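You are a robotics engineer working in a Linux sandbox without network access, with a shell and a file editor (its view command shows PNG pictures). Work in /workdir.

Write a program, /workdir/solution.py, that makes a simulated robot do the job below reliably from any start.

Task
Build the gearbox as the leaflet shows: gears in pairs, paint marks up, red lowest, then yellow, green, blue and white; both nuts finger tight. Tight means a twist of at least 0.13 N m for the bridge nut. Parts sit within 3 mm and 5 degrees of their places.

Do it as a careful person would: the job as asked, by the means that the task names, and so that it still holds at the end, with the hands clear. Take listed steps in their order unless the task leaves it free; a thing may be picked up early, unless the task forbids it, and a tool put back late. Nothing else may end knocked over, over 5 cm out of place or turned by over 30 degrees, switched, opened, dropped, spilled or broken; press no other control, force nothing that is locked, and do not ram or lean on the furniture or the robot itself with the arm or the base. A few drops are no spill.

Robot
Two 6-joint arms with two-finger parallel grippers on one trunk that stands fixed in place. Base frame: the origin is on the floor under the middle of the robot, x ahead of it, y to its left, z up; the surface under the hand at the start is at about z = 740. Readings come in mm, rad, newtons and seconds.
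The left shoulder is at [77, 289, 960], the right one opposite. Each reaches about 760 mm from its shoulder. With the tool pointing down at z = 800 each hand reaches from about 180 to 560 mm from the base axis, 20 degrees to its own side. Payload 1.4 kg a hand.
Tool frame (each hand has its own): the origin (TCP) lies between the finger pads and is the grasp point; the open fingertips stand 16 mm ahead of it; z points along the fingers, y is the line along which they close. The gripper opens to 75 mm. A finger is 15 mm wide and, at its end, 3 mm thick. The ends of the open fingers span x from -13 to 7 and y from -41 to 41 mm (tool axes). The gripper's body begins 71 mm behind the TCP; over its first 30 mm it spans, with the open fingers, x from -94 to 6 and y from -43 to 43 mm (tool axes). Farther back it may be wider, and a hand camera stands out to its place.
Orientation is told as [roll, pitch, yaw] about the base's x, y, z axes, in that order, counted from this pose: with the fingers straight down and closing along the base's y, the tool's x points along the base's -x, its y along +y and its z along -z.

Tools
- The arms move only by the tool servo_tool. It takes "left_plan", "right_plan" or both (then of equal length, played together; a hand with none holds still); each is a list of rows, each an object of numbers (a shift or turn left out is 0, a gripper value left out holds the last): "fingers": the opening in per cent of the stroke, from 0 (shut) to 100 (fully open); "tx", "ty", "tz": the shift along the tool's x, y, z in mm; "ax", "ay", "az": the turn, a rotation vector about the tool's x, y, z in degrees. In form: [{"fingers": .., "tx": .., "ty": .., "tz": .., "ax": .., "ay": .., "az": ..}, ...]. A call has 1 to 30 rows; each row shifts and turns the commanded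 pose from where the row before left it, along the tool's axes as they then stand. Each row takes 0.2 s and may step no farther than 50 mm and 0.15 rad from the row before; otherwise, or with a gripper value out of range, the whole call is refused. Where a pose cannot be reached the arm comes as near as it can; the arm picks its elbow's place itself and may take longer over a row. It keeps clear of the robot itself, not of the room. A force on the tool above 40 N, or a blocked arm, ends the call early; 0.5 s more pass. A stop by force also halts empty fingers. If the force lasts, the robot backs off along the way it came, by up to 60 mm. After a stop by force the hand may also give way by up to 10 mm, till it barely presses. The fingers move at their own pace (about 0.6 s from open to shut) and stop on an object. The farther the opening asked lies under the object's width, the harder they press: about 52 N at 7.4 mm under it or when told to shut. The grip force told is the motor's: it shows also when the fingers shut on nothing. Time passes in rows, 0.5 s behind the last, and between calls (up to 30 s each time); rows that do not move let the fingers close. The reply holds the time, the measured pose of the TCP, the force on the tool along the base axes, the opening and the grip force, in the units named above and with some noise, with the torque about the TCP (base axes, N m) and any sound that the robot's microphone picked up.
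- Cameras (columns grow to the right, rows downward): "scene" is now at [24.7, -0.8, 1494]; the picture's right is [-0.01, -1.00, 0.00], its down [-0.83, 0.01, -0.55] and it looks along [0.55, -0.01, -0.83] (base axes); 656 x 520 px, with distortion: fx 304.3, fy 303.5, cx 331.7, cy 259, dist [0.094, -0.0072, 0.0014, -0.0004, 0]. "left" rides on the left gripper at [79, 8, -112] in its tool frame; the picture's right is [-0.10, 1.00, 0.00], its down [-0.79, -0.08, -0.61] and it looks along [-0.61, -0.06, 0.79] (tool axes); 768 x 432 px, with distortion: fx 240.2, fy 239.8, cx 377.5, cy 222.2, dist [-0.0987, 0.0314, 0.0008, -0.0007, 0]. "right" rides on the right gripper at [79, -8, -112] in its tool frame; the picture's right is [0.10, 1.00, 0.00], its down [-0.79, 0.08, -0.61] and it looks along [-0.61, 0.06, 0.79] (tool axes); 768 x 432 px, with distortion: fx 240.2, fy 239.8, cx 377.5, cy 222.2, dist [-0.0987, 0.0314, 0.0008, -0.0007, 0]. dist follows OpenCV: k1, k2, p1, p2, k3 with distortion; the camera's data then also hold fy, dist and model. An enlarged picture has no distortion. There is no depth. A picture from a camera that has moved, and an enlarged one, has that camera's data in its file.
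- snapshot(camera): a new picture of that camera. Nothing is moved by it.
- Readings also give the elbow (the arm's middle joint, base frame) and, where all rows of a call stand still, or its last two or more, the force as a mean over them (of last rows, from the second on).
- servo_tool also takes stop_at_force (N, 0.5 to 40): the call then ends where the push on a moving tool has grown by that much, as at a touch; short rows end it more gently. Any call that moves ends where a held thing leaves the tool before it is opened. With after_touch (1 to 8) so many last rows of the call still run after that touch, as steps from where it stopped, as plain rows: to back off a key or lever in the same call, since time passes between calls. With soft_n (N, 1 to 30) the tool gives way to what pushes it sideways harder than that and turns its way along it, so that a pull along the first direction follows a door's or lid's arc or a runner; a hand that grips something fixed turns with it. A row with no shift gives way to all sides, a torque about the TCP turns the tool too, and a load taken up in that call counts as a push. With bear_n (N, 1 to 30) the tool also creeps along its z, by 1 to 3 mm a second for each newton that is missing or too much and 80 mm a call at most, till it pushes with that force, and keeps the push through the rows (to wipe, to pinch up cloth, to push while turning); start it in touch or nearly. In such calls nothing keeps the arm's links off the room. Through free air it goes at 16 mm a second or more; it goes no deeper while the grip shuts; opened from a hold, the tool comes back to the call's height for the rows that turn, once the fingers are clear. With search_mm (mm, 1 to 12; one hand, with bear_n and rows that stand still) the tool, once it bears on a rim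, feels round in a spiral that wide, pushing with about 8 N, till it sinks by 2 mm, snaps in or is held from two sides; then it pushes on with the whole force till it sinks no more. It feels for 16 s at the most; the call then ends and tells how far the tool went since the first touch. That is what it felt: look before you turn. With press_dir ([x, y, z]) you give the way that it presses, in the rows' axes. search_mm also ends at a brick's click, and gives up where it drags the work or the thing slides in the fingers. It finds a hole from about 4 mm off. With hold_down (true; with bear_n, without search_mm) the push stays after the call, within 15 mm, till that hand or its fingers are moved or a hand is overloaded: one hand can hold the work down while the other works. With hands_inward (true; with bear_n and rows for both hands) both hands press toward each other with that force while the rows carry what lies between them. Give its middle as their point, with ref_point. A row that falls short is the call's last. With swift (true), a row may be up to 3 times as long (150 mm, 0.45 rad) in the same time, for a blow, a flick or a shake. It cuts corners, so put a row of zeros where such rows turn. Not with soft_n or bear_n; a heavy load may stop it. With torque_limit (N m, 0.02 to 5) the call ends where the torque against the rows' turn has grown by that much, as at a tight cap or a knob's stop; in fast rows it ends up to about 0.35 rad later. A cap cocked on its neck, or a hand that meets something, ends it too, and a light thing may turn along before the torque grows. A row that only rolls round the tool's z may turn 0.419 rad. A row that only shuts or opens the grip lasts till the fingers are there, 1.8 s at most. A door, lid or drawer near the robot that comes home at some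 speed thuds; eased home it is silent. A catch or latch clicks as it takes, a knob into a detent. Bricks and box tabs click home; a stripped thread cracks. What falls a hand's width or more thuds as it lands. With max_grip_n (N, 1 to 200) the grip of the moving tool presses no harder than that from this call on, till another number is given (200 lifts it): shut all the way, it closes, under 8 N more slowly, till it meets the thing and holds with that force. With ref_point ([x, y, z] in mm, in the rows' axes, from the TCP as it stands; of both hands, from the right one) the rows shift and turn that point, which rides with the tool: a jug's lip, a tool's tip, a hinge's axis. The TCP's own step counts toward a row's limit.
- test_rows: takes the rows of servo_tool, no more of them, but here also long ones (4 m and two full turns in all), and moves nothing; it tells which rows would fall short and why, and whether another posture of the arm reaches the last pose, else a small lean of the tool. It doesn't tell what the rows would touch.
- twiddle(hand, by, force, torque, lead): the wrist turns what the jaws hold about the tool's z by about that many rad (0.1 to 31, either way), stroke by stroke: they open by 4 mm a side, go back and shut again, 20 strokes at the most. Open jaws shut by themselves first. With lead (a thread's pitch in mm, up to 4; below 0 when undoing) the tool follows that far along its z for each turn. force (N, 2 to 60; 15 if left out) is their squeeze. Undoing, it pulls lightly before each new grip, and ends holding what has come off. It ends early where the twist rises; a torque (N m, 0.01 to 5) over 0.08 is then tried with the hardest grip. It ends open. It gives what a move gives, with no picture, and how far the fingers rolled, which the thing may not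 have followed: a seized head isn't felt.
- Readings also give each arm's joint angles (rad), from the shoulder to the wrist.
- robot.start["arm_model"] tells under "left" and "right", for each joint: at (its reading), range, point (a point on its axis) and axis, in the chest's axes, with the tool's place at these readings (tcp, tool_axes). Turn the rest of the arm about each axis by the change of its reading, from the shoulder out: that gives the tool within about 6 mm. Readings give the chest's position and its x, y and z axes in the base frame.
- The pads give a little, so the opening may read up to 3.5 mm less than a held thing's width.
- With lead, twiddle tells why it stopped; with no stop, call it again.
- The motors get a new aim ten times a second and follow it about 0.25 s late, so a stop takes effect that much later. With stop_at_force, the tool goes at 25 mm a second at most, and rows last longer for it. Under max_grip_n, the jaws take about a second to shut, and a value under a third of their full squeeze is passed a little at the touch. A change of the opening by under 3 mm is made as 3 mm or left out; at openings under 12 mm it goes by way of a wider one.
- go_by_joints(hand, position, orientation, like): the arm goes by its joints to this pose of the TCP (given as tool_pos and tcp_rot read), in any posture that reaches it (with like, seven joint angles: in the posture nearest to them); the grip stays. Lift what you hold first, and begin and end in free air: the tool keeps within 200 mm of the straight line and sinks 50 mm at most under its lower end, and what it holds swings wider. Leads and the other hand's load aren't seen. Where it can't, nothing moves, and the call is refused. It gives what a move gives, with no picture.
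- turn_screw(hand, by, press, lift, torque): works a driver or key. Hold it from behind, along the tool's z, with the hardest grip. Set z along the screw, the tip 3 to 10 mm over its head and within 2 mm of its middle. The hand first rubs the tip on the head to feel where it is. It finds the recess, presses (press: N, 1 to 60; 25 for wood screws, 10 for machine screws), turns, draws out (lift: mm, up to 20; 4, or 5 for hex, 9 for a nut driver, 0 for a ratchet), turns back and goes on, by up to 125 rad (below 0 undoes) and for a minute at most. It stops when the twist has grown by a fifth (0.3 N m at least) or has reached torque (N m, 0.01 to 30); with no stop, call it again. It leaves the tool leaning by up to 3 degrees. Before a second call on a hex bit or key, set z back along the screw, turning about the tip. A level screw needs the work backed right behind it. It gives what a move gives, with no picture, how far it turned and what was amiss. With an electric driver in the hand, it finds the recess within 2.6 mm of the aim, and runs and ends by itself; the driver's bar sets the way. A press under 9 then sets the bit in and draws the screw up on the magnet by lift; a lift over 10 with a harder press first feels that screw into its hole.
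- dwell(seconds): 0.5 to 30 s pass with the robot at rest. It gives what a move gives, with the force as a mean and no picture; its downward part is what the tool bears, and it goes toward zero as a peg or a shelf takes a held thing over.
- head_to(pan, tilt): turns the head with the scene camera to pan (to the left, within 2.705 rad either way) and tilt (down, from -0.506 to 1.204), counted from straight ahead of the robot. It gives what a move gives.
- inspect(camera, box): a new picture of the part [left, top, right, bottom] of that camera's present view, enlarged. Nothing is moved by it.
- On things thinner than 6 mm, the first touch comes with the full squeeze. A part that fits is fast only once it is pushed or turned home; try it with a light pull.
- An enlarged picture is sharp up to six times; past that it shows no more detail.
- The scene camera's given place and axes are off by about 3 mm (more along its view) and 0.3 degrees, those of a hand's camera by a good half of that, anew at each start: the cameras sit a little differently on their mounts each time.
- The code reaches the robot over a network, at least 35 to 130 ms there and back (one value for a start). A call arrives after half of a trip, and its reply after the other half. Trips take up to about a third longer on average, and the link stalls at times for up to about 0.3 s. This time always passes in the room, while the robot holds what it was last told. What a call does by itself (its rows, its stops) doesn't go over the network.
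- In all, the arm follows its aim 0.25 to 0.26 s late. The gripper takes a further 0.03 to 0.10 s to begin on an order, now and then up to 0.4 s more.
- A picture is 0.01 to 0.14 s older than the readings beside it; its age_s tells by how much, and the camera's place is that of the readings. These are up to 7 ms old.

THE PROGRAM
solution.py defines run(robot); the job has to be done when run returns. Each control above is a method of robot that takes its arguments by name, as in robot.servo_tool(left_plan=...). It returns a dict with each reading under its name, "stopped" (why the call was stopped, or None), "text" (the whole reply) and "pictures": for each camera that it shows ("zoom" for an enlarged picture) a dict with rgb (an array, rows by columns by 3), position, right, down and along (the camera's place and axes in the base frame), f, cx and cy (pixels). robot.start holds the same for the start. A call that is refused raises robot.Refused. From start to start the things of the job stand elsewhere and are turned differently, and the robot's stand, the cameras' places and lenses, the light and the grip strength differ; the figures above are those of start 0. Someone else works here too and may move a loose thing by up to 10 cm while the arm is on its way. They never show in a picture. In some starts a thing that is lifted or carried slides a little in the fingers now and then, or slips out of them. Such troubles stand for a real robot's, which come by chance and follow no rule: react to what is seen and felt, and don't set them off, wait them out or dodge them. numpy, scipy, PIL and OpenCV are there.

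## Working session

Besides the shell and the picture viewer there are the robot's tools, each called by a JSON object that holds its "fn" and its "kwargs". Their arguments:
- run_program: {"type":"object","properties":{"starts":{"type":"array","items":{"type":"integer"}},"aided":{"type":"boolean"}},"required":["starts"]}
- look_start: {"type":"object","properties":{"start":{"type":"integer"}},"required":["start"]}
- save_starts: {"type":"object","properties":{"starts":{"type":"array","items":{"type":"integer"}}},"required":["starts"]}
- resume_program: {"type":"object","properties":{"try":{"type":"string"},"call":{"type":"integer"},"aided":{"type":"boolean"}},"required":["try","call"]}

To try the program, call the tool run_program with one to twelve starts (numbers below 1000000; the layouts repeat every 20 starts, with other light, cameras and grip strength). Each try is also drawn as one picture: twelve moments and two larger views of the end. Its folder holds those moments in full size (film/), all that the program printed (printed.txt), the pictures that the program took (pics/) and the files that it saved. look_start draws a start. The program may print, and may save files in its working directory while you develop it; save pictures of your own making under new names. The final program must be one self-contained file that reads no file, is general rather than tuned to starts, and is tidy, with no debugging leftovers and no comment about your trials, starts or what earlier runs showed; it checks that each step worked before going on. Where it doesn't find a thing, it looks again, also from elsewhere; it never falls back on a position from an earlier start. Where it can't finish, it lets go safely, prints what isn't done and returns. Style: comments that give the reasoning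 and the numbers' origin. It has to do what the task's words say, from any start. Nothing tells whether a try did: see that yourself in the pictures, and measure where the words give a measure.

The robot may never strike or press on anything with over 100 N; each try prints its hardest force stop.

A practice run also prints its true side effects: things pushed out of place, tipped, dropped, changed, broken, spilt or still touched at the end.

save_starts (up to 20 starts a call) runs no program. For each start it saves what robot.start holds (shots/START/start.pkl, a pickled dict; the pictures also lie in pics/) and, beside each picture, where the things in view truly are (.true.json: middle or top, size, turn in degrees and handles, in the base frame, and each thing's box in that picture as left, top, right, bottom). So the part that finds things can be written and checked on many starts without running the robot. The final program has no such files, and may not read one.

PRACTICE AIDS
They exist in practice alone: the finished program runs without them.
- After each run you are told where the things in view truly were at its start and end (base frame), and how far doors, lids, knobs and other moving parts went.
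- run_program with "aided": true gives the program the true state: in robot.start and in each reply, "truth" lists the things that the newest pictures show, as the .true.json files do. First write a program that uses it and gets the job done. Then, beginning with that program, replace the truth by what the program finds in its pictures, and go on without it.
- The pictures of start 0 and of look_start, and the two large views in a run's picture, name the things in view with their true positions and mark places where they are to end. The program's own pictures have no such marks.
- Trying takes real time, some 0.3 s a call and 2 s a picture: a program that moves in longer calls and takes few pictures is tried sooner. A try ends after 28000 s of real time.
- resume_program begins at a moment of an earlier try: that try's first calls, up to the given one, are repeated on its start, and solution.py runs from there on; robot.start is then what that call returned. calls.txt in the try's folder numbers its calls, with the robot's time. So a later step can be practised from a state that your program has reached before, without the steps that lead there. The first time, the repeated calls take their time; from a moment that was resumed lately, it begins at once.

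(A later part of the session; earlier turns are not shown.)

```bash
cd /workdir && cat src/40_fit* src/50_survey* && cat t62.py off.py dev.py
```

```text
# ------------------------------------------------------------------------------------------------
# Finding a thing of known shape in a picture, by laying its edges on the picture's edges.
# ------------------------------------------------------------------------------------------------
def line_rows(a, b, m, n):
    count = int(2.5 * np.sqrt(norm(b - a)))
    rows = np.tile([a, unit(b - a), 0 * a, m, n], (count, 1, 1))
    rows[:, 0] += (np.arange(count)[:, None] + 0.5) / count * (b - a)
    return rows


class Shape:
    """The edges of a thing in its own frame: z up its axis, from the middle of its top face.

    rims:   (radius, z, face, y): circles; face is +1 or -1 where the plain top face lies outside
            or inside the circle, else 0.
    tubes:  (inner radius, outer radius, low z, high z): they give silhouettes and hide edges.
    lines:  (start, end, normal of one face, normal of the other): straight edges.
    period: the turn about z after which it looks the same; 0 for a round thing.
    """

    def __init__(self, rims=(), tubes=(), lines=(), silhouettes=True, period=0.0):
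        self.rims, self.tubes, self.silhouettes, self.period = rims, tubes, silhouettes, period
        # A row for each point: its place, tangent, way into the top face, and its faces' normals.
        rows = [np.zeros((0, 5, 3)), *(line_rows(*line) for line in lines)]
        for radius, z, face, *y in rims:
            out = heading(np.linspace(0, 2 * np.pi, int(30 + 2 * radius), endpoint=False))
            rows.append(np.stack([vec(0, sum(y), z) + radius * out, np.cross(UP, out), face * out, 0 * out, 0 * out], 1))
        self.rows = np.vstack(rows)

    def round_part(self):
        """The edges that stay where they are as the thing turns about its z."""
        return Shape([rim for rim in self.rims if not any(rim[3:])], self.tubes, (), self.silhouettes)

    def edges(self, eye):
        """Points on the edges seen from `eye`, their tangents, and the way into the top face."""
        rows = [self.rows[np.einsum("nij,nj->ni", self.rows[:, 3:], eye - self.rows[:, 0]).max(1) >= 0]]
        for _, radius, low, high in self.tubes if self.silhouettes else ():
            graze = np.arccos(min(radius / norm(eye[:2]), 1))
            for out in heading(np.arctan2(eye[1], eye[0]) + vec(-graze, graze)):
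                rows.append(line_rows(radius * out + low * UP, radius * out + high * UP, out, out))
        rows = np.vstack(rows)
        return rows[~self.hides(rows[:, 0], eye), :3].transpose(1, 0, 2)

    def hides(self, points, eye, margin=-0.35):
        """Whether the ray from each point to the eye passes through one of the tubes."""
        ray, hidden = eye - points, np.zeros(len(points), bool)
        nearest = -np.sum(points[:, :2] * ray[:, :2], 1) / np.sum(ray[:, :2] ** 2, 1)
        for inner, outer, low, high in self.tubes:
            t = (vec(low - margin, high + margin)[:, None] - points[:, 2]) / ray[:, 2]
            t = np.clip(np.sort(t, 0), 0, 1)
            t = np.vstack([t, np.clip(nearest, *t)])
            radii = np.linalg.norm(points[:, :2] + t[..., None] * ray[:, :2], axis=2)
            hidden |= (t[1] > t[0]) & (radii.min(0) < outer + margin) & (radii.max(0) > inner - margin)
        return hidden

    def corners(self, margin):
        """The corners of a box round the edges."""
        points = np.vstack([self.edges(vec(1e-3, 0, 1e3))[0], self.edges(vec(1e3, 0, 1e2))[0]])
        return np.array(list(product(*zip(points.min(0) - margin, points.max(0) + margin))))


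def in_fingers(local, gap, margin):
    """Whether points (tool axes) lie in a finger: 3 mm thick and 12 mm wide at its end, from where
    it thickens by a third of its length and widens at 45 degrees on the side away from the camera."""
    x, y, back = local[..., 0], np.abs(local[..., 1]) - gap / 2, 16 - local[..., 2]
    return ((back > -margin) & (x < 7 + margin) & (x > -5 - back - margin)
            & (y > -margin) & (y < 4 + back / 3 + margin))


def behind_hand(view, points):
    """Which points are hidden in a hand camera's picture by the fingers or by what they hold."""
    if view.hand is None:
        return np.zeros(len(points), bool)
    p, R, gap, held = view.hand
    rays = points[:, None] + np.linspace(0.01, 0.9, 60)[:, None] * (view.pos - points)[:, None]
    hidden = in_fingers((rays - p) @ R, gap, 0.5).any(1)
    if held is not None:
        pose = held.pose.moved(p, R)
        for y, radius, low, high in held.part.blocks:
            block, middle = Shape(tubes=[(-1, radius, low, high)]), pose.point((0, y, 0))
            hidden |= block.hides((points - middle) @ pose.R, (view.pos - middle) @ pose.R, margin=1.0)
    return hidden


class Pose:
    """Where a thing is: position and axes, with the covariance of their shift and turn."""

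    def __init__(self, p, R=np.eye(3), shift=0.0, tilt=0.0, spin=0.0):
        self.p, self.R, self.cov, self.support = np.array(p, float), R, np.zeros((6, 6)), 0.0
        self.cov = self.loosened(shift, tilt, spin).cov

    def loosened(self, shift, tilt=0.0, spin=0.0):
        """The same pose, less sure by so much; `shift` is one number or one for each axis."""
        pose, along = copy(self), np.outer(self.R[:, 2], self.R[:, 2])
        pose.cov = self.cov + 1e-9 * np.eye(6)
        pose.cov[:3, :3] += np.diag(np.broadcast_to(shift, 3) ** 2.0)
        pose.cov[3:, 3:] += tilt ** 2 * (np.eye(3) - along) + spin ** 2 * along
        return pose

    def moved(self, p, R):
        """This pose, told in a frame that lies at p with the axes R, in the outer frame."""
        pose, both = copy(self), np.kron(np.eye(2), R)
        pose.p, pose.R, pose.cov = p + R @ self.p, R @ self.R, both @ self.cov @ both.T
        return pose

    def at(self, local, R=np.eye(3)):
        """The pose of another frame on the same thing."""
        pose, lever = copy(self), np.eye(6)
        pose.p, pose.R = self.point(local), self.R @ R
        lever[:3, 3:] = -cross_matrix(pose.p - self.p)
        pose.cov = lever @ self.cov @ lever.T
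        return pose

    def seen_from(self, p, R):
        return self.moved(-R.T @ p, R.T)

    def point(self, local):
        return self.p + np.asarray(local, float) @ self.R.T

    @property
    def axis(self):
        return self.R[:, 2]


def visible_edges(shape, view, p, R):
    """A shape's edges in a picture: the points, their pixels, the edges' normals in the picture,
    and which of them bound the top face (their normals point away from it)."""
    points, tangents, inward = (x @ R.T for x in shape.edges((view.pos - p) @ R))
    points = points + p
    pixels = view.project(points)
    normals = unit((view.project(points + 0.01 * tangents) - pixels)[:, ::-1] * [1, -1])
    facing = np.sum((view.project(points + 0.01 * inward) - pixels) * normals, 1)
    normals[facing > 0] *= -1
    seen = view.inside(pixels, 4) & ~behind_hand(view, points)
    return points[seen], pixels[seen], normals[seen], inward.any(1)[seen]


@lru_cache(maxsize=4)
def gradients(view, blur):
    image = cv2.GaussianBlur(view.image, (0, 0), blur)
    return [cv2.Sobel(image, cv2.CV_32F, *order, scale=0.125) for order in ((1, 0), (0, 1))]


@lru_cache(maxsize=8)
def edge_field(view, blur):
    """The direction of the edge at each pixel as a doubled angle, of length 1 where it is clear."""
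    gx, gy = gradients(view, max(0.6 * blur, 0.8))
    xx, yy, xy = (np.sum(a * b, 2) for a, b in ((gx, gx), (gy, gy), (gx, gy)))
    field = np.dstack([xx - yy, 2 * xy]) / (xx + yy + (8 / (blur + 1.5)) ** 2)[..., None]
    return cv2.GaussianBlur(field, (0, 0), 0.5 * blur)


def edge_scores(shape, view, p, R, shifts, blur, spins=None):
    """How well a shape's edges run along the picture's when it is shifted so from p, and turned by
    these small rotation vectors."""
    points, _, normals, _ = visible_edges(shape, view, p, R)
    if len(points) < 12:
        return np.full(shifts.shape[:-1], -1.0)
    some = np.linspace(0, len(points) - 1, min(len(points), 100)).astype(int)
    doubled = np.c_[normals[:, 0] ** 2 - normals[:, 1] ** 2, 2 * normals.prod(1)][some]
    moved = points[some] + shifts[..., None, :]
    if spins is not None:
        moved += (points[some] - points.mean(0)) @ cross_matrix(-spins)
    return np.sum(sample(edge_field(view, round(blur, 1)), view.project(moved)) * doubled, -1).mean(-1)


def peaks(score, count):
    """The flat indices of the highest local maxima of a map."""
    index = np.flatnonzero((score == cv2.dilate(score, np.ones((3, 3)))) & (score > -0.5))
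    return index[np.argsort(-score.flat[index])][:count]


def rough_places(shape, view, prior, R, count):
    """The best few positions on a grid over all that the prior allows (three deviations): across
    the picture, and in as many layers of depth as make a difference to the thing's size in it."""
    cov, ray = prior.cov[:3, :3], prior.p - view.pos
    J = (view.project(prior.p + 0.01 * np.eye(3)) - view.project(prior.p)).T / 0.01
    spread = J @ cov @ J.T + 1e-3 * np.eye(2)
    step = max(0.6 * view.scale(prior.p), 1.0, np.linalg.det(spread) ** 0.25 / 12)
    reach = np.ceil(np.minimum(3 * np.sqrt(np.diag(spread)) / step, 60)).astype(int)
    grid = step * np.stack(np.mgrid[-reach[0]:reach[0] + 1, -reach[1]:reach[1] + 1], -1)
    pull = grid @ np.linalg.inv(spread)
    deep = (ray @ np.linalg.solve(cov, ray)) ** -0.5         # as a share of the distance
    pixels = visible_edges(shape, view, prior.p, R)[1]
    layers = min(int(2 * deep * np.abs(pixels - view.project(prior.p)).max(initial=0) / step), 6)
    depths = np.arange(-layers, layers + 1)[:, None, None] * 3 / (layers + 0.5)
    shifts = (pull @ J @ cov + ray) * (1 + deep * depths[..., None]) - ray
    score = (np.array([edge_scores(shape, view, prior.p, R, layer, step) for layer in shifts])
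             - 0.004 * (np.sum(pull * grid, -1) + depths ** 2))
    shifts = np.take_along_axis(shifts, score.argmax(0)[None, :, :, None], 0)
    return prior.p + shifts.reshape(-1, 3)[peaks(score.max(0), count)]


def nearest_edges(view, pixels, normals, on_face, reach):
    """How far along its normal each point finds an edge, and how clear that edge is (0 to 1)."""
    steps = np.linspace(-2, 2, 25) * reach
    where = pixels[:, None] + steps[:, None] * normals[:, None]
    gx, gy = (sample(slope, where) for slope in gradients(view, 1.0))
    nx, ny = normals.T[:, :, None, None]
    across, along = (np.sum(g ** 2, 2) for g in (gx * nx + gy * ny, gx * ny - gy * nx))
    strength = np.sqrt(np.maximum(across - 3 * along, 0))
    before, here, after = strength[:, :-2], strength[:, 1:-1], strength[:, 2:]
    clear = (here >= before) * (here > after) * here ** 2 / (here ** 2 + 1.5 ** 2)
    if on_face.any():
        # Of the two edges of a chamfer, the one counts that has the top face's colour behind it.
        behind = view.sample(where[on_face, 1:-1] - 2.2 * normals[on_face, None])
        face = np.median(behind[:, 5:10].reshape(-1, 3), 0)
        unlike = np.linalg.norm(behind - face, axis=2) / (12 + 0.12 * norm(face))
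        clear[on_face] *= 0.25 + 0.75 / (1 + unlike ** 2)
    best = np.argmax(clear * here ** 0.3 * np.exp(-0.5 * (steps[1:-1] / reach) ** 2), 1)
    before, here, after, clear = (x[np.arange(len(best)), best] for x in (before, here, after, clear))
    between = 0.5 * (after - before) / np.maximum(2 * here - before - after, 1e-6)
    return steps[1:-1][best] + np.clip(between, -1, 1) * (steps[1] - steps[0]), clear


def refined(shape, view, prior, p, R):
    """Gauss-Newton steps that lay the edges on ever nearer edges of the picture."""
    pose, sureness = copy(prior), np.linalg.inv(prior.cov)
    for reach in (1.0, 0.8, 0.6, 0.5, 0.4, 0.3, 0.3, 0.3):       # mm
        points, pixels, normals, on_face = visible_edges(shape, view, p, R)
        if len(points) < 12:
            return prior
        reach = max(reach * view.scale(p), 0.9 + reach)
        miss, clear = nearest_edges(view, pixels, normals, on_face, reach)
        weight = clear / (1 + (2 * miss / reach) ** 2) ** 2
        by_shift = np.einsum("nkj,nj->nk", view.project(points[:, None] + 0.01 * np.eye(3))
                             - pixels[:, None], normals) / 0.01
        J = np.hstack([by_shift, np.cross(points - p, by_shift)])
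        # Neighbouring points err alike, so they are counted as ten, each good to 0.6 px.
        JT = J.T * weight * 10 / len(points) / 0.6 ** 2
        pose.cov = np.linalg.inv(JT @ J + sureness)
        step = pose.cov @ (JT @ miss - sureness @ np.r_[p - prior.p, turn_of(R @ prior.R.T)])
        p, R = p + step[:3], turn(step[3:]) @ R
    pose.p, pose.R = p, R
    pose.support = np.sum(clear * (np.abs(miss) < 0.6 * reach)) / (len(points) + 10)
    return pose


def fit(shape, view, prior, turns=((0, 0, 0),)):
    """The pose at which a shape fits a picture best, starting from these turns of the prior.
    Its `support` is the share of its edges that the picture shows."""
    # Distance is told by apparent size, which blur and chamfers falsify by some tenths of a per
    # cent; the fit takes that as extra freedom, and what it used of it is taken out afterwards.
    ray, loose = np.r_[prior.p - view.pos, 0, 0, 0], copy(prior)
    loose.cov, loose.support = prior.cov + np.outer(ray, ray) * 0.004 ** 2, 0.0
    starts = [(p, R) for R in (turn(rotvec) @ prior.R for rotvec in turns)
              for p in rough_places(shape, view, loose, R, 3 if len(turns) < 3 else 1)]
    pose = max([loose] + [refined(shape, view, loose, p, R) for p, R in starts],
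               key=lambda pose: pose.support)
    gain = prior.cov @ np.linalg.inv(loose.cov)
    step = gain @ np.r_[pose.p - prior.p, turn_of(pose.R @ prior.R.T)]
    pose.p, pose.R = prior.p + step[:3], turn(step[3:]) @ prior.R
    pose.cov = prior.cov - gain @ prior.cov + gain @ pose.cov @ gain.T
    return pose


# ------------------------------------------------------------------------------------------------
# Finding the parts.  A tile is a picture and the area (x0, x1, y0, y1) of the table that it shows.
# ------------------------------------------------------------------------------------------------
TABLE = (280, 660, -450, 450)        # all of the table that the hands reach


def table_grid(area, step, z):
    x, y = np.mgrid[area[0]:area[1]:step, area[2]:area[3]:step]
    return np.dstack([x, y, np.full_like(x, z)])


def tint_likeness(colours, tint):
    """0 to 1: by hue and saturation, which the light changes little, and a wide range of shade."""
    colour, darkest, brightest = TINTS[tint]
    chroma = lambda c: (c + 10) / np.sum(c + 10, -1, keepdims=True)
    shade = colours.max(-1)
    astray = np.maximum(darkest - shade, 0) + np.maximum(shade - brightest, 0)
    unlike = np.sum((chroma(colours) - chroma(vec(*colour))) ** 2, -1)
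    return np.exp(-0.5 * (unlike / 0.11 ** 2 + (astray / 20) ** 2))


def toothed(view, pose, teeth):
    """0 to 1: how much of the flicker along a gear's pitch circle has the rhythm of its teeth."""
< truncated lines 282-323 >
...tiles(robot, rows, columns, pan=0.0, tilt=1.0):
    """The table in so many enlarged pictures of the scene camera."""
    robot.head_to(pan=pan, tilt=tilt)
    lens, tiles = View(robot.snapshot(camera="scene")["pictures"]["scene"]), []
    for area in areas(rows, columns):
        corners = list(product(area[:2] + vec(-25, 25), area[2:] + vec(-25, 25), (MAT, SHAFT_TOP + 5)))
        tiles.append((View(robot.inspect(camera="scene", box=box_round(lens, corners))["pictures"]["zoom"]), area))
    return tiles


def hand_tiles(arm):
    """What a hand's camera shows well of the table, in areas small enough to be seen from one angle."""
    view, cells = arm.look(), areas(4, 9)
    middles = np.array([(np.mean(cell[:2]), np.mean(cell[2:]), MAT + 15) for cell in cells])
    shown = view.inside(view.project(middles), 20) & ~behind_hand(view, middles)
    return [(view, cell) for cell, middle, seen in zip(cells, middles, shown) if seen and view.scale(middle) > 0.55]


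def observe(arm, shape, prior, turns=((0, 0, 0),)):
    """Takes an enlarged picture of where a thing should be, and fits its shape there."""
    spread = 2.5 * np.sqrt(np.diag(prior.cov)[:3])
    view = arm.look(prior.point(shape.corners(4)) + np.array(list(product(*zip(-spread, spread)))) @ prior.R.T)
    return fit(shape, view, prior, turns), view


def sight(arm, part, prior, shape=None, turns=((0, 0, 0),)):
    """Measures a part where it should be; what does not show is looked at again from higher up."""
    for rise, enough in ((0, 0.25), (15, 0.15)):     # a part gives 0.3 to 0.8, an empty place under 0.1
        if rise:
            arm.go(arm.goal[0] + rise * UP, step=8)
        pose, view = observe(arm, shape or part.outline(), prior, turns)
        note('   like', part.name, '%.2f' % likeness(part, view, pose))  # DEV
        if likeness(part, view, pose) > enough:
            part.pose = pose
            return pose
    raise Trouble(f"the {part.name} is not to be seen where it should be")
"""collects tour shots and hover sightings of the runs for judging calibrations"""
exec(open('off.py').read())
def note(*a): pass
import os
for d in sorted(glob.glob('runs/057_*')+glob.glob('runs/054_*')+glob.glob('runs/040_*')):
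    cps=sorted(glob.glob(d+'/cp*.pkl'),key=lambda f:int(f.split('cp')[-1][:-4]))
    out='/tmp/cal_%s.pkl'%d.split('start')[1]
    if len(cps)<2 or os.path.exists(out): continue
    b=refresh(restore(cps[1]));b.reference=None
    shots=[];prev={}
    for f in sorted(glob.glob(d+'/pics/*_zoom.png'),key=lambda f:int(f.split('/')[-1].split('_')[0])):
        rgb=cv2.imread(f)[...,::-1].copy()
        if rgb.shape[1]!=768: continue
        j=json.load(open(f[:-3]+'json'));j['rgb']=rgb;v=View(j);a=b.arms[len(shots)//14]
        R=v.R@a.mount[1].T;p=v.pos-R@a.mount[0];q,miss=a.chain.solve(p,R,ELBOW_OUT)
        if miss>0.1: print('miss',miss)
        q0=prev.get(a.name,a.chain.solve(*a.parking,ELBOW_OUT)[0]);prev[a.name]=q
        shots.append((a,Posture(q,-np.sign(q[0]-q0[0])),v))
        if len(shots)==28: break
    M=match_corners([v for _,_,v in shots])
    seen=[]
    for f in sorted(glob.glob(d+'/obs/*.pkl')):
        shape,prior,turns,view,pose=restore(f)
        if abs(prior.cov[0,0]-25)<1e-3 and abs(prior.cov[2,2]-0.96**2)<1e-3:
            q=fit(shape,view,Pose(pose.p,pose.R,(5,5,6),0.02,0.04));q=fit(shape,view,Pose(q.p,q.R,(3,3,4),0.02,0.04))
            if q.support<0.5: continue
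            best=[]
            for a in b.arms:
                l,miss=a.links.solve(*view.hand[:2],ELBOW_OUT);m=l
                for _ in range(4): m=l-a.deviation(Posture(m))
                best.append((miss+norm(a.camera_pose(Posture(m))[0]-view.pos),a.name,m))
            _,name,m=min(best,key=lambda x:x[0]);p=q.p if shape.period<6 else q.point(BRIDGE_MIDDLE)
            seen.append((name,m,view.R.T@(p-view.pos),p))
    for _,_,v in shots: v.rgb=v.rgb[:2,:2].copy()
    save(out[:-4],(b,shots,M,seen));print(d,len(M[0]),len(seen),flush=True)
exec(open('/workdir/lib.py').read()+open('/workdir/dev.py').read())
import glob,json,sys
from plot import *
def bgr(v): return (v.rgb if hasattr(v,'rgb') else np.clip(v,0,255).astype(np.uint8))[...,::-1].copy()
def last(name): return sorted(glob.glob('/workdir/runs/*/'+name))[-1]
TRUE={t['name']:t for t in json.load(open('/workdir/shots/0/pics/000_scene.true.json'))['things']}
def draw(im,v,P,col=(255,0,255),closed=False,s=1):
    uv=(v.project(P)+0.5)*s-0.5
    cv2.polylines(im,[np.int32(np.round(uv.reshape(-1,2)*16))],closed,col,1,cv2.LINE_AA,4)
def circ(c,r,n=60): return np.array(c,float)+r*heading(np.linspace(0,2*np.pi,n))
import pickle, time, os
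def save(name,obj): pickle.dump(obj,open(name+'.pkl','wb'))
np.set_printoptions(precision=2,suppress=True,linewidth=170)
def dump_arms(arms):
    return {a.name:{k:v for k,v in a.__dict__.items() if k not in('robot',)} for a in arms}
def load_arms(robot,d):
    out=[]
    for h in ('left','right'):
        a=Arm.__new__(Arm);a.__dict__.update(d[h]);a.robot=robot;a.read(robot.start) if h+'_tool_pos' in robot.start else None;out.append(a)
    return out
import io
class _P(pickle.Pickler):
    def persistent_id(s,o):
        if type(o).__name__=='Robot' or type(o).__name__=='Spy': return 'robot'
    def reducer_override(s,o):
        if isinstance(o,type) or not (type(o).__name__ in globals() and globals()[type(o).__name__] is type(o)) or type(o).__module__.split('.')[0] in('numpy','scipy'): return NotImplemented
        d=dict(o.__dict__)
        if type(o).__name__=='View': d.pop('image')
        return (dict,(),None,None,iter([('__cls__',type(o).__name__),('d',d)]))
def save(name,obj):
    with open(name+'.pkl','wb') as f: _P(f).dump(obj)
def restore(path,robot=None):
    u=pickle.Unpickler(open(path,'rb'));u.persistent_load=lambda i:robot;memo={}
    def conv(o):
        if id(o) in memo: return memo[id(o)]
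        if isinstance(o,dict) and '__cls__' in o:
            c=globals()[o['__cls__']];n=c.__new__(c);memo[id(o)]=n
            n.__dict__.update({k:conv(v) for k,v in o['d'].items()})
            if o['__cls__']=='View': n.image=n.rgb.astype(np.float32)
            return n
        if isinstance(o,dict): return {k:conv(v) for k,v in o.items()}
        if isinstance(o,(list,tuple)): return type(o)(conv(v) for v in o)
        return o
    o=u.load();return conv(o)
def cube(c,r): return np.array(c)+r*np.array([[i,j,k] for i in(-1,1) for j in(-1,1) for k in(-1,1)])
def overlay(v,items,s=1.0,text=''):
    im=v.rgb[...,::-1].copy()
    for shape,pose in items:
        for u in visible_edges(shape,v,pose.p,pose.R)[1]: cv2.circle(im,tuple(np.int32(np.round(u*16))),16,(255,0,255),-1,cv2.LINE_AA,4)
    if s!=1: im=cv2.resize(im,None,fx=s,fy=s,interpolation=cv2.INTER_AREA)
    cv2.putText(im,text,(3,14),0,0.5,(0,255,0));return im
def rim_misses(shape,v,pose):
    out=[]
    for rim in shape.rims:
        one=Shape([rim],shape.tubes,silhouettes=False);P,u,n,f=visible_edges(one,v,pose.p,pose.R)
        if len(P)<8: out.append(np.nan);continue
        m,c=nearest_edges(v,u,n,f,max(.4*v.scale(pose.p),1.3))
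        ctr=pose.point([0,sum(rim[3:]),rim[1]]);k=np.sum((v.project(P+0.01*unit(P-ctr))-u)*n,1)/0.01
        w=c*k*k;out.append(np.sum(c*k*m)/w.sum())
    return np.array(out)

_N=[0]
def note(*a):
    with open('log.txt','a') as f: print(*a,file=f)
_observe=observe
def observe(arm,shape,prior,turns=((0,0,0),)):
    pose,view=_observe(arm,shape,prior,turns);_N[0]+=1
    os.makedirs('obs',exist_ok=True)
    cv2.imwrite('obs/%03d.jpg'%_N[0],overlay(view,[(shape,pose)],0.5,'%d %.2f'%(_N[0],pose.support)))
    if os.path.exists('/workdir/KEEP'): save('obs/%03d'%_N[0],(shape,prior,turns,view,pose))
    note('  obs',_N[0],'%.2f'%pose.support,pose.p,'d',pose.p-prior.p,np.degrees(turn_of(pose.R)),'t %.0f'%arm.reply['clock'])
    return pose,view
def st(a,t=''): note('  ',t,'err',a.p-a.goal[0],'rot',np.degrees(turn_of(a.R@a.goal[1].T)),'F',a.force,'gap',a.gap)
def checkpoint(bench,name):
    t=bench.robot.dwell(seconds=0.5)['clock']
    if name=='cp': name='cp%d'%t
    save(name,bench);note('checkpoint',name)
def trace():
    old=Arm.play
    def play(a,rows,**o):
        try: old(a,rows,**o)
        finally:
            extra=[l for l in a.reply['text'].split('\n') if not l.startswith(('right_','left_','chest','head','clock'))]
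            note('     play',len(rows),'q',np.round(a.posture.q,2),'bias',np.round(1e3*a.bias),'err',a.p-a.goal[0],'F',a.force,a.gap,extra)
    Arm.play=play

def carry_on(robot,path,first,trouble=False):
    b=refresh(restore(path,robot))
    for a in b.arms: a.read(robot.start)
    if b.reference is None and not trouble: b.reference=scene_tiles(robot,1,2)
    if trouble: recover(b,b.kit.order[first])
    work(b,first)

def resume(robot,path):
    b=refresh(restore(path,robot))
    for a in b.arms: a.read(robot.start)
    return b
def drop(b,part,where,yaw,lean,roll=0.0):
    """dev: takes a part and lets it fall with the hand turned so"""
    if part is b.kit.bridge:
        arm,way,l,skew=plan_bridge(b,b.seat(part));pick(b,arm,part,lambda pose:bar_grip(pose,way,l,skew),35,opening=skew_opening(skew));R=turn(yaw*UP)@arm.goal[1]@turn(vec(roll,lean,0))
    else:
        arm,Rp,R=plan(b,part,part.pose.p,(HOVER,0))
        if roll: Rp=max((approach(arm,part,l,b.cylinders(part)) for l in (0.7,0.6)),key=lambda a:a[0]>1)[1]
        pick(b,arm,part,upright_grip(part,Rp),lift=45)
        R=tool_axes(arm.bearing_of(where)+yaw,lean)@turn(vec(0,0,roll))
    b.travel(arm,where+60*UP,R@turn(vec(0,0,-roll)));arm.go(where+60*UP,R);arm.go(where,R)
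    arm.held=None;arm.posture.load=0.0;part.forget()
    arm.set_fingers(75);arm.go(arm.p+60*UP);arm.go(arm.goal[0],R@turn(vec(0,0,-roll)))
    b.park(arm)

_L=[0];_T=[None]
def located(part,view,area,viewpoint,value):
    _L[0]+=1;os.makedirs('loc',exist_ok=True)
    pose=part.pose
    note('locate',_L[0],part.name,np.round(area),viewpoint,'%.2f'%value,pose and pose.point(part.centre),pose and 'tilt %.0f'%np.degrees(np.arccos(pose.axis[2])))
    save('loc/%03d'%_L[0],(part.name,view,area,_T[0]))
    cv2.imwrite('loc/%03d.jpg'%_L[0],overlay(view,[(part.whole,pose)] if pose else [],1,'%d %s %.2f'%(_L[0],part.name,value)))
def refresh(b):
    """dev: an old checkpoint's state in the present classes"""
    K=Kit()
    for new,old in zip(K.parts,b.kit.parts): new.pose,new.placed,new.last_seen=old.pose,old.placed,getattr(old,'last_seen',None)
    for new,old in zip(K.parts,b.kit.parts): new.first_seen=getattr(old,'first_seen',None)
    if hasattr(b,'cups'):
        for p,c in zip(K.shafts,b.cups): p.first_seen=vec(*c[:2],MAT+SHAFT_LENGTH)
        for p,c in zip(K.rings,b.spots): p.first_seen=c+p.height*UP
        del b.cups
    b.kit=K;b.reference=getattr(b,'reference',None);b.dev=[]
    return b

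def practise(b,first,last,drops):
    """dev: the job from first to last, letting these parts fall once: index -> (where, yaw, lean, roll)"""
    global build
    real=build
    def build(bench,part):
        k=bench.kit.order.index(part)
        if k>last: raise SystemExit
        if k in drops:
            bench.survey();where,*rest=drops.pop(k);drop(bench,part,vec(*where),*rest)
            t=bench.robot.snapshot(camera='scene').get('truth') or []
            t=t['things'] if isinstance(t,dict) else t
            note('DROPPED',[(x['name'],x['centre'],x['tilt']) for x in t if x.get('tilt',0)>2 and x['centre'][2]<830])
            raise Trouble('dropped')
        real(bench,part)
    try: work(b,first)
    except SystemExit: pass

def truth_of(robot):
    t=robot.snapshot(camera='scene').get('truth') or []
    _T[0]=t['things'] if isinstance(t,dict) else t;return _T[0]
def juggle(b,part,count,seed,zs=(940,1000),leans=(1.4,1.7)):
    """dev: lets a part fall again and again, and takes it up each time"""
    rng=np.random.default_rng(seed)
    for k in range(count+1):
        note('== juggle',part.name,k,'%.0f'%time.process_time());checkpoint(b,'cp')
        try:
            b.survey()
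            if not part.pose: note('LOST');b.kit.order.remove(part);return
            if k==count: return
            target=vec(400,0,940)
            arm,R=fetch(b,part,target,(35,0),45)
            b.travel(arm,*arm.held.tool_for(vec(430,arm.side*230,1000),R))
            for _ in range(200):
                where=vec(rng.uniform(430,500),arm.side*rng.uniform(200,270),rng.uniform(*zs));R=tool_axes(arm.bearing_of(where)+rng.uniform(-.3,.3),rng.uniform(*leans))
                if clearance(arm,[(where,R)],75,*b.around(arm))>10: break
            b.travel(arm,where,R);arm.held=None;arm.posture.load=0.0;part.forget()
            arm.set_fingers(75);arm.go(arm.p+30*UP);b.park(arm)
            note('DROPPED',[(x['name'],x['centre'],x['tilt']) for x in truth_of(b.robot) if x.get('tilt',0)>2 and x['centre'][2]<830])
        except Trouble as t:
            note('TROUBLE',t)
            for a in b.arms: withdraw(b,a)
            part.forget()
def lay(b,part,xy,tilt,az):
    """dev: lays a standing part down so, by a handover in reverse"""
    R=turn(az*UP)@turn(vec(0,tilt,0));z=MAT-((points_of(part.blocks)[:,:3]-part.centre)@R[2]).min()
    target=Pose(vec(*xy,z)-R@part.centre,R);others=b.cylinders(part)
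    B,A=b.arms if xy[1]>0 else b.arms[::-1]
    lean=0.55;width,grips=waist_grips(part)
    for merit,grip in sorted(ranked(B,target,grips,width,others),key=lambda o:-o[0]-6*o[1][1][2,2])[:12]:
        if found:=meetings(b,B,A,part,grip,width,lean): break
    pose,top=found[0]
    pick(b,A,part,upright_grip(part,approach(A,part,lean,others)[1]),45)
    b.travel(A,*fixed(top)(pose));A.settle(1)
    p,R=fixed(grip)(pose);d=A.p+A.R@A.held.pose.p-pose.p;p=p+d
    b.travel(B,p-60*R[:,2],R,opening=min(width+16,75));B.go(p-20*R[:,2],learn=.6,step=8);B.go(p,step=4,learn=.6);B.settle(1)
    B.set_fingers(0);note('reverse',B.gap,width)
    B.held,A.held=Held(part,Pose(pose.p+d,pose.R).seen_from(p,R),B.gap),None
    for arm,load in ((B,part.mass),(A,0.)): arm.posture.load=load;arm.go(*arm.goal)
    A.set_fingers(part.width+14);A.go(*column(A.goal,[70],pose.axis)[0],step=8);b.park(A)
    set_down(b,B,target);b.park(B);part.forget()
    note('LAID',[(x['name'],x['centre'],x['tilt']) for x in truth_of(b.robot) if x.get('tilt',0)>2 and x['centre'][2]<830])
def tip(b,part,xy,first,last,z,yaw=0.0):
    """dev: takes a standing part, tips it over by the wrist and lets it fall from low down"""
    arm=b.arms[int(xy[1]<0)];room,Rp=approach(arm,part,first,b.cylinders(part))
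    pick(b,arm,part,upright_grip(part,Rp),lift=45)
    where=vec(*xy,z);R=tool_axes(arm.bearing_of(where)+yaw,last);note('tip',room,clearance(arm,[(where,R)],40,b.cylinders(part)))
    b.travel(arm,where+30*UP,R);arm.go(where,R,step=5)
    arm.held=None;arm.posture.load=0.0;part.forget()
    arm.set_fingers(arm.gap+16);arm.go(arm.p+60*UP);b.park(arm)
    note('DROPPED',[(x['name'],x['centre'],x['tilt']) for x in truth_of(b.robot) if x.get('tilt',0)>2 and x['centre'][2]<830])
```

```bash
cd /workdir && sed -n 22,72p src/50_survey* && cat src/65_handling*
```

```text
def toothed(view, pose, teeth):
    """0 to 1: how much of the flicker along a gear's pitch circle has the rhythm of its teeth."""
    angles = np.arange(360) * np.pi / 180
    grey = view.colours(pose.point(teeth * heading(angles) - 7 * UP)).mean(1)
    power = np.abs(np.fft.rfft(grey)) ** 2
    return power[teeth - 1:teeth + 2].sum() / (power[12:60].sum() + 1e4)


def likeness(part, view, pose, by_teeth=False):
    """0 to 1: how surely the thing that was fitted at this pose is that part."""
    # The bridge's outline is its own, and its bushes turn pale in glare.
    if part.kind == "bridge" or pose.axis @ unit(view.pos - pose.p) < 0.2:
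        return pose.support
    # A shaft that passes through the part may hide half of its marks.
    value = pose.support * np.percentile(tint_likeness(view.colours(pose.point(part.mark)), part.tint), 67)
    return value * min(1, 0.1 + 2 * toothed(view, pose, part.teeth)) if by_teeth and part.teeth else value


def search(part, tiles):
    """Where pictures show a part standing upright, as (pose, picture), the likeliest first.  The tint
    picks the places at which the edges are tried."""
    step, shape, rough, found = 1.5, part.outline(), [], []
    for view, area in tiles:
        places = table_grid(area, step, part.level if part.placed else MAT + part.height)
        middle, pixels = places.mean((0, 1)), view.project(places[:, :, None] + part.mark[::3])
        likely = (tint_likeness(view.sample(pixels), part.tint).mean(-1) > 0.4) & view.inside(pixels).all(-1)
        score = np.full(likely.shape, -1.0)
        score[likely] = edge_scores(shape.round_part(), view, middle, np.eye(3),
                                    places[likely] - middle, step * view.scale(middle))
        rough += [(score.flat[i], view, places.reshape(-1, 3)[i]) for i in peaks(score, 5)]
    for _, view, p in sorted(rough, key=lambda r: -r[0])[:10]:
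        turns = [turn(spin * UP) for spin in np.arange(0, shape.period or 0.01, 0.05)]
        R = max(turns, key=lambda R: edge_scores(shape, view, p, R, np.zeros(3), step * view.scale(p)))
        pose = fit(shape, view, Pose(p, R, (1.5, 1.5, 0.3), 0.005, 0.1))
        found.append((likeness(part, view, pose, by_teeth=True), Pose(pose.p, pose.R), view))
    return [(pose, view) for value, pose, view in sorted(found, key=lambda f: -f[0]) if value > 0.3]


def areas(rows, columns):
    xs, ys = np.linspace(*TABLE[:2], rows + 1), np.linspace(*TABLE[2:], columns + 1)
    return [(*xs[i:i + 2], *ys[j:j + 2]) for i, j in product(range(rows), range(columns))]


def scene_tiles(robot, rows, columns, pan=0.0, tilt=1.0):
    """The table in so many enlarged pictures of the scene camera."""
    robot.head_to(pan=pan, tilt=tilt)
    lens, tiles = View(robot.snapshot(camera="scene")["pictures"]["scene"]), []
    for area in areas(rows, columns):
        corners = list(product(area[:2] + vec(-25, 25), area[2:] + vec(-25, 25), (MAT, SHAFT_TOP + 5)))


# ------------------------------------------------------------------------------------------------
# Taking hold of a part and bringing it somewhere.
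# ------------------------------------------------------------------------------------------------
FINGER_CORNER = vec(7, 0, 16)       # the fingertips' lowest point when the tool leans forward
LEANS = (0.15, 0.25, 0.35, 0.45, 0.55, 0.65, 0.8)
HOVER = 35.0                        # from this high over its grip the camera sees a part well
ROOMY = 12.0                        # clearance beyond which nothing is gained


class Held:
    """A part in the fingers: its pose in the tool's axes, the fingers' gap, and the pose in which this
    hand can put it back, if it has one."""

    def __init__(self, part, pose, gap, home=None):
        self.part, self.pose, self.gap, self.home = part, pose, gap, home

    def tool_for(self, point, R):
        """The tool pose, as near as may be to the axes R, that has the part upright at a point."""
        R = swing(R @ self.pose.axis, UP) @ R
        return point - R @ self.pose.p, R


def grip_pose(part, R, point):
    """Where the tool goes to take an upright part with its top at a point: the fingertips' corner as
    deep as the part allows, and up to 4 mm before its axis.  A nut's flats need all of that; on a
    round part it is less the more the tool leans, so that the pads meet it over their height."""
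    before = 4.0 if part.kind == "nut" else min(4.0, 1.8 * abs(R[2, 2]) / (norm(R[:2, 2]) + 1e-6))
    return point - (part.depth - 0.3) * UP - R @ FINGER_CORNER + before * unit(R[:, 0] * [1, 1, 0]), R


def upright_grip(part, R):
    """A function of a part's pose that gives the grip with these axes, turned to a nut's flats."""
    to_flats = lambda pose: wrap(yaw_of(pose.R) - yaw_of(R), part.shape.period) if part.shape.period else 0
    return lambda pose: grip_pose(part, turn(to_flats(pose) * UP) @ R, pose.p)


def best_yaw(arm, yaws, poses_at, gap, cylinders, sight=None):
    """The first of these yaws at which the poses leave ample room, else the roomiest.  From the
    first pose, no post may stand between the camera and the point in `sight`."""
    best = (-np.inf, yaws[0])
    for yaw in yaws:
        poses = poses_at(yaw)
        room = min(clearance(arm, poses, gap, cylinders), ROOMY)
        if sight is not None:
            eye = poses[0][0] + poses[0][1] @ arm.mount[0]
            tall = cylinders[(cylinders[:, 3] > SHOULDER) & (np.linalg.norm(cylinders[:, :2] - sight[:2], axis=1) > 20)]
            room -= 8 * (distance(spheres_along(eye, sight, 15), tall) < 0)
        best = max(best, (room, yaw), key=lambda b: b[0])
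        if room == ROOMY:
            break
    return best


def yaws_round(yaw, part=None):
    """Yaws to try, the nearest to this one first.  A nut can only be taken by its flats."""
    if part is None or not part.shape.period:
        return yaw + np.array(sorted(np.arange(-5, 6) * 0.25, key=abs))
    first = wrap(yaw_of(part.pose.R) - yaw, part.shape.period)
    return yaw + np.array(sorted(first + part.shape.period * np.arange(-1, 2), key=abs))


def column(pose, heights, way=UP):
    """A tool pose raised by these heights, square to its closing line, so that the fingers pass freely."""
    p, R = pose
    return [(p + height * unit(way - (way @ R[:, 1]) * R[:, 1]), R) for height in heights]


def approach(arm, part, lean, others, target=None, heights=(HOVER, 15, 0)):
    """The room that an arm has, and the tool's axes, for taking an upright part where it stands, or
    for holding it at these heights over a target."""
    point, gap = (part.pose.p, part.width + 16) if target is None else (target, part.width + 10)
    room, yaw = best_yaw(arm, yaws_round(arm.bearing_of(point), part if target is None else None),
                         lambda yaw: column(grip_pose(part, tool_axes(yaw, lean), point), heights),
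                         gap, others, at_height(point, BEARING_TOP))
    return room, tool_axes(yaw, lean)


def plan(bench, part, target, heights):
    """An arm, and the tool's axes for taking a part and for holding it at these heights over a
    target.  Both have the same lean, the least that reaches, so that the part stays upright."""
    options, others = [], bench.cylinders(part)
    for lean, arm in product(LEANS, bench.arms):
        room, R = approach(arm, part, lean, others, target, heights)
        if room >= 0:
            room_to_take, R_pick = approach(arm, part, lean, others)
            room = min(room, room_to_take)
        if room >= 0:
            options.append((room - 10 * lean, arm, R_pick, R))
        if room > 6:
            break
    if not options:
        raise Trouble(f"no hand has room and reach for the {part.name}")
    best = max(options, key=lambda option: option[0])  # DEV
    note('plan', best[1].name, '%.1f' % best[0], 'lean %.2f' % np.arccos(-best[2][2, 2]), 'yaws', np.array([yaw_of(R) for R in best[2:]]))  # DEV
    return max(options, key=lambda option: option[0])[1:]


def observe_held(arm, part, pose, swings):
    """Where a held part is.  The ends of a long one are looked at one by one, the nearer first."""
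    ends = [(part.shape, np.zeros(3), np.eye(3))]
    if part.kind == "bridge":
        ends = [(BRIDGE_END, vec(0, y, 0), turn(np.pi * (y > 0) * UP)) for y in STUD_AT.values()]
        ends.sort(key=lambda end: pose.point(end[1]) @ arm.R[:, 2])
    elif part.kind == "shaft":
        ends.append((shaft_foot_shape(part.bore, 60), -SHAFT_LENGTH * UP, np.eye(3)))
    supports = []
    for shape, origin, R in ends:
        pose = observe(arm, shape, pose.at(origin, R), np.outer(swings, arm.R[:, 1]))[0].at(-origin @ R, R.T)
        supports.append(pose.support)
        pose, swings = pose.loosened(0.15, 0.01), (0,)
    pose.support = min(supports[0], 2 * supports[-1])        # the far end is harder to see
    return pose


def check_hold(arm):
    """Measures how the part lies in the fingers: it may have slid, or swung about the closing line."""
    held, arm.held = arm.held, None          # it does not hide itself
    part, tries = held.part, []
    for slide, swings in ((1.0, (0,)), (4.0, (0, -0.15, 0.15, -0.3, 0.3)), (8.0, (0, -0.2, 0.2, -0.45, 0.45))):
        prior = Pose(held.pose.point(part.middle), held.pose.R, (slide, 1.0, slide), 0.012, 0.02)
        prior.cov[4, 4] += (0.03 * slide) ** 2
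        tries.append(observe_held(arm, part, prior.at(-part.middle).moved(arm.p, arm.R), swings))
        if tries[-1].support > 0.5:
            break
    arm.held, pose = held, max(tries, key=lambda pose: pose.support).seen_from(arm.p, arm.R)
    if pose.support < 0.25:
        raise Trouble(f"the {part.name} does not lie in the fingers as it should")
    note('held', held.part.name, pose.p - held.pose.p, np.degrees(turn_of(pose.R @ held.pose.R.T)), 'gap', arm.gap)  # DEV
    held.pose = pose


def as_gripped(part, pose):
    """The pose (tool axes) that the pads bring a part into: its flanks flat on them, and midway."""
    period = np.pi if part.shape.period > np.pi else part.shape.period
    closing = pose.R[1]                      # the closing line in the part's axes
    angle = np.arctan2(closing[1], closing[0])
    if period:                               # a bar's flanks face its x, a nut's corners do
        angle -= wrap(angle - (period < np.pi) * period / 2, period)
    pose = pose.at(part.middle).moved(np.zeros(3), np.eye(3))
    pose.R = swing(pose.R @ heading(angle), vec(0, 1, 0)) @ pose.R
    pose.p[1] = 0
    return pose.at(-part.middle)


def close_on(arm, part, width):
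    arm.set_fingers(0)
    if abs(arm.gap - width + 1) > 1: note('closed', arm.gap, width)  # DEV
    if not width - 4 < arm.gap < width + 2:      # the pads give a little
        raise Trouble(f"the fingers did not get hold of the {part.name}")


def pick(bench, arm, part, grip, lift, width=None, opening=None):
    """Looks at a part from close by, takes it and lifts it; `grip` gives the tool's pose for it."""
    width = width or part.width
    opening = opening or min(width + 16, STROKE)
    bench.travel(arm, *column(grip(part.pose), [HOVER])[0], opening=opening)
    tilt = 0.012 if part.stands() else 0.03
    poses = column(grip(sight(arm, part, Pose(part.pose.p, part.pose.R, (5, 5, 80 * tilt), tilt, 0.04))), (10, 0))
    if clearance(arm, poses, opening, bench.cylinders(part), bend=0.55) < -4:
        raise Trouble(f"the hand has no room to take the {part.name} where it now is")
    p, R = poses[1]
    arm.go(*poses[0], step=8, learn=0.6)
    arm.go(p, step=4)
    if arm.p[2] > p[2] + 1:
        arm.go(p - 0.5 * UP, learn=0.6)
    st(arm, 'at')  # DEV
    close_on(arm, part, width)
    pose = part.pose.seen_from(p, R) if part.overturned() else as_gripped(part, part.pose.seen_from(arm.p, arm.R))
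    arm.held, arm.posture.load = Held(part, pose, arm.gap, pose.moved(p, R)), part.mass
    arm.go(p + lift * UP, step=8, learn=0.3)
    if not part.overturned():
        check_hold(arm)


def vantage(bench, arm, point, R, sights):
    """The tool pose, as near as may be to that which holds the part at this point, from which the
    camera sees all of the points in `sights` past the part."""
    lens, (shift, axes) = copy(arm.lens), arm.true_mount()
    ahead, aside = unit(-R[:, 0] * [1, 1, 0]), R[:, 1]
    steps = np.array(list(product(range(-100, 101, 10), range(-100, 101, 10), range(0, 81, 10))), float)
    for step in steps[np.argsort(np.linalg.norm(steps, axis=1), kind="stable")]:
        p, R = arm.held.tool_for(point + step @ [ahead, aside, UP], R)
        lens.pos, lens.R, lens.hand = p + R @ shift, R @ axes, (p, R, arm.gap, arm.held)
        if (lens.inside(lens.project(sights), 15).all() and not behind_hand(lens, sights).any()
                and clearance(arm, [(p, R)], arm.gap, *bench.around(arm)) > 8):
            note('vantage', step)  # DEV
            return p, R
    raise Trouble(f"the camera cannot see past the {arm.held.part.name}")


def misses(arm):
    """How far the held part's leads are from where the last move was to bring them."""
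    leads = arm.held.pose.point(arm.held.part.leads)
    return arm.p + leads @ arm.R.T - arm.goal[0] - leads @ arm.goal[1].T


def line_up(arm, point, R, high, low):
    """Brings the held part upright over a point.  Each move lands about half a millimetre off at
    random, so it tries till one lands well, a little lower each time, which keeps the joints'
    friction as it will be on the way down."""
    for height in np.linspace(high, low, 7):
        arm.go(*arm.held.tool_for(point + height * UP, R), step=8, learn=0.6)
        off = np.linalg.norm(misses(arm)[:, :2], axis=1).max()
        if off < 0.7:
            break
    note('line_up %.1f at %.0f' % (off, height))  # DEV


def lower(arm, point, R, step):
    """Takes the held part down to a point; returns by how much it stayed above it."""
    arm.go(*arm.held.tool_for(point, R), step=step)
    st(arm, 'lower')  # DEV
    return misses(arm)[:, 2].max()


def feel(arm, radius):
    """Takes a part that bears on a rim round a spiral, so that it finds its way in."""
    (p, R), t = arm.goal, np.linspace(0, 1, 24)
    arm.follow([(p + offset, R) for offset in (*(radius * np.sqrt(t)[:, None] * heading(6 * np.pi * t)), 0)])
    st(arm, 'feel')  # DEV


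def release(arm, rise, way=UP):
    """Opens the fingers a little, and takes the hand up and away."""
    arm.held, arm.posture.load = None, 0.0
    arm.set_fingers(arm.gap + 11)
    arm.go(*arm.goal)
    arm.go(*column(arm.goal, [rise], way)[0], step=12)


def free_spots(bench, part):
    """Where the part's top would be on those spots that have room for it: a shaft's in its cup, the
    others' between two places where rings have stood, which is sure to be on the mat."""
    if part.kind == "shaft":
        return [part.first_seen]
    others, cloud = bench.cylinders(part), points_of(part.blocks)
    spots = [ring.first_seen for ring in bench.kit.rings if ring.first_seen is not None]
    points = [at_height((a + b) / 2, MAT + part.height) for a, b in combinations_with_replacement(spots, 2)]
    return [point for point in points if distance(placed(cloud, point, np.eye(3)), others) > 12]


def set_down(bench, arm, pose):
    """Brings the held part to rest in a pose on the mat, or a shaft in its cup."""
    R = pose.R @ arm.held.pose.R.T
    p = pose.p - R @ arm.held.pose.p
    bench.travel(arm, p + HOVER * UP, R)
    arm.go(p + 6 * UP, step=6)
    arm.go(p - 1.5 * UP, step=2)
    if misses(arm)[:, 2].max() > 10:
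        feel(arm, 5)
    arm.held.part.pose = pose
    release(arm, HOVER)


def stand_up(bench, arm, point, R):
    """Stands the held part at a point, with the tool's axes as near as may be to R."""
    set_down(bench, arm, Pose(point, arm.held.tool_for(point, R)[1] @ arm.held.pose.R))


def put_back(bench, arm):
    """Puts a held part where this hand took it from, or else on a free spot."""
    if arm.held.home:
        return set_down(bench, arm, arm.held.home)
    part, lean = arm.held.part, np.arccos(-arm.held.pose.axis[2])
    for point in free_spots(bench, part):
        room, R = approach(arm, part, lean, bench.cylinders(part), point)
        if room > 6:
            return stand_up(bench, arm, point, R)
    raise Trouble(f"there is no spot to put the {part.name} down")
```

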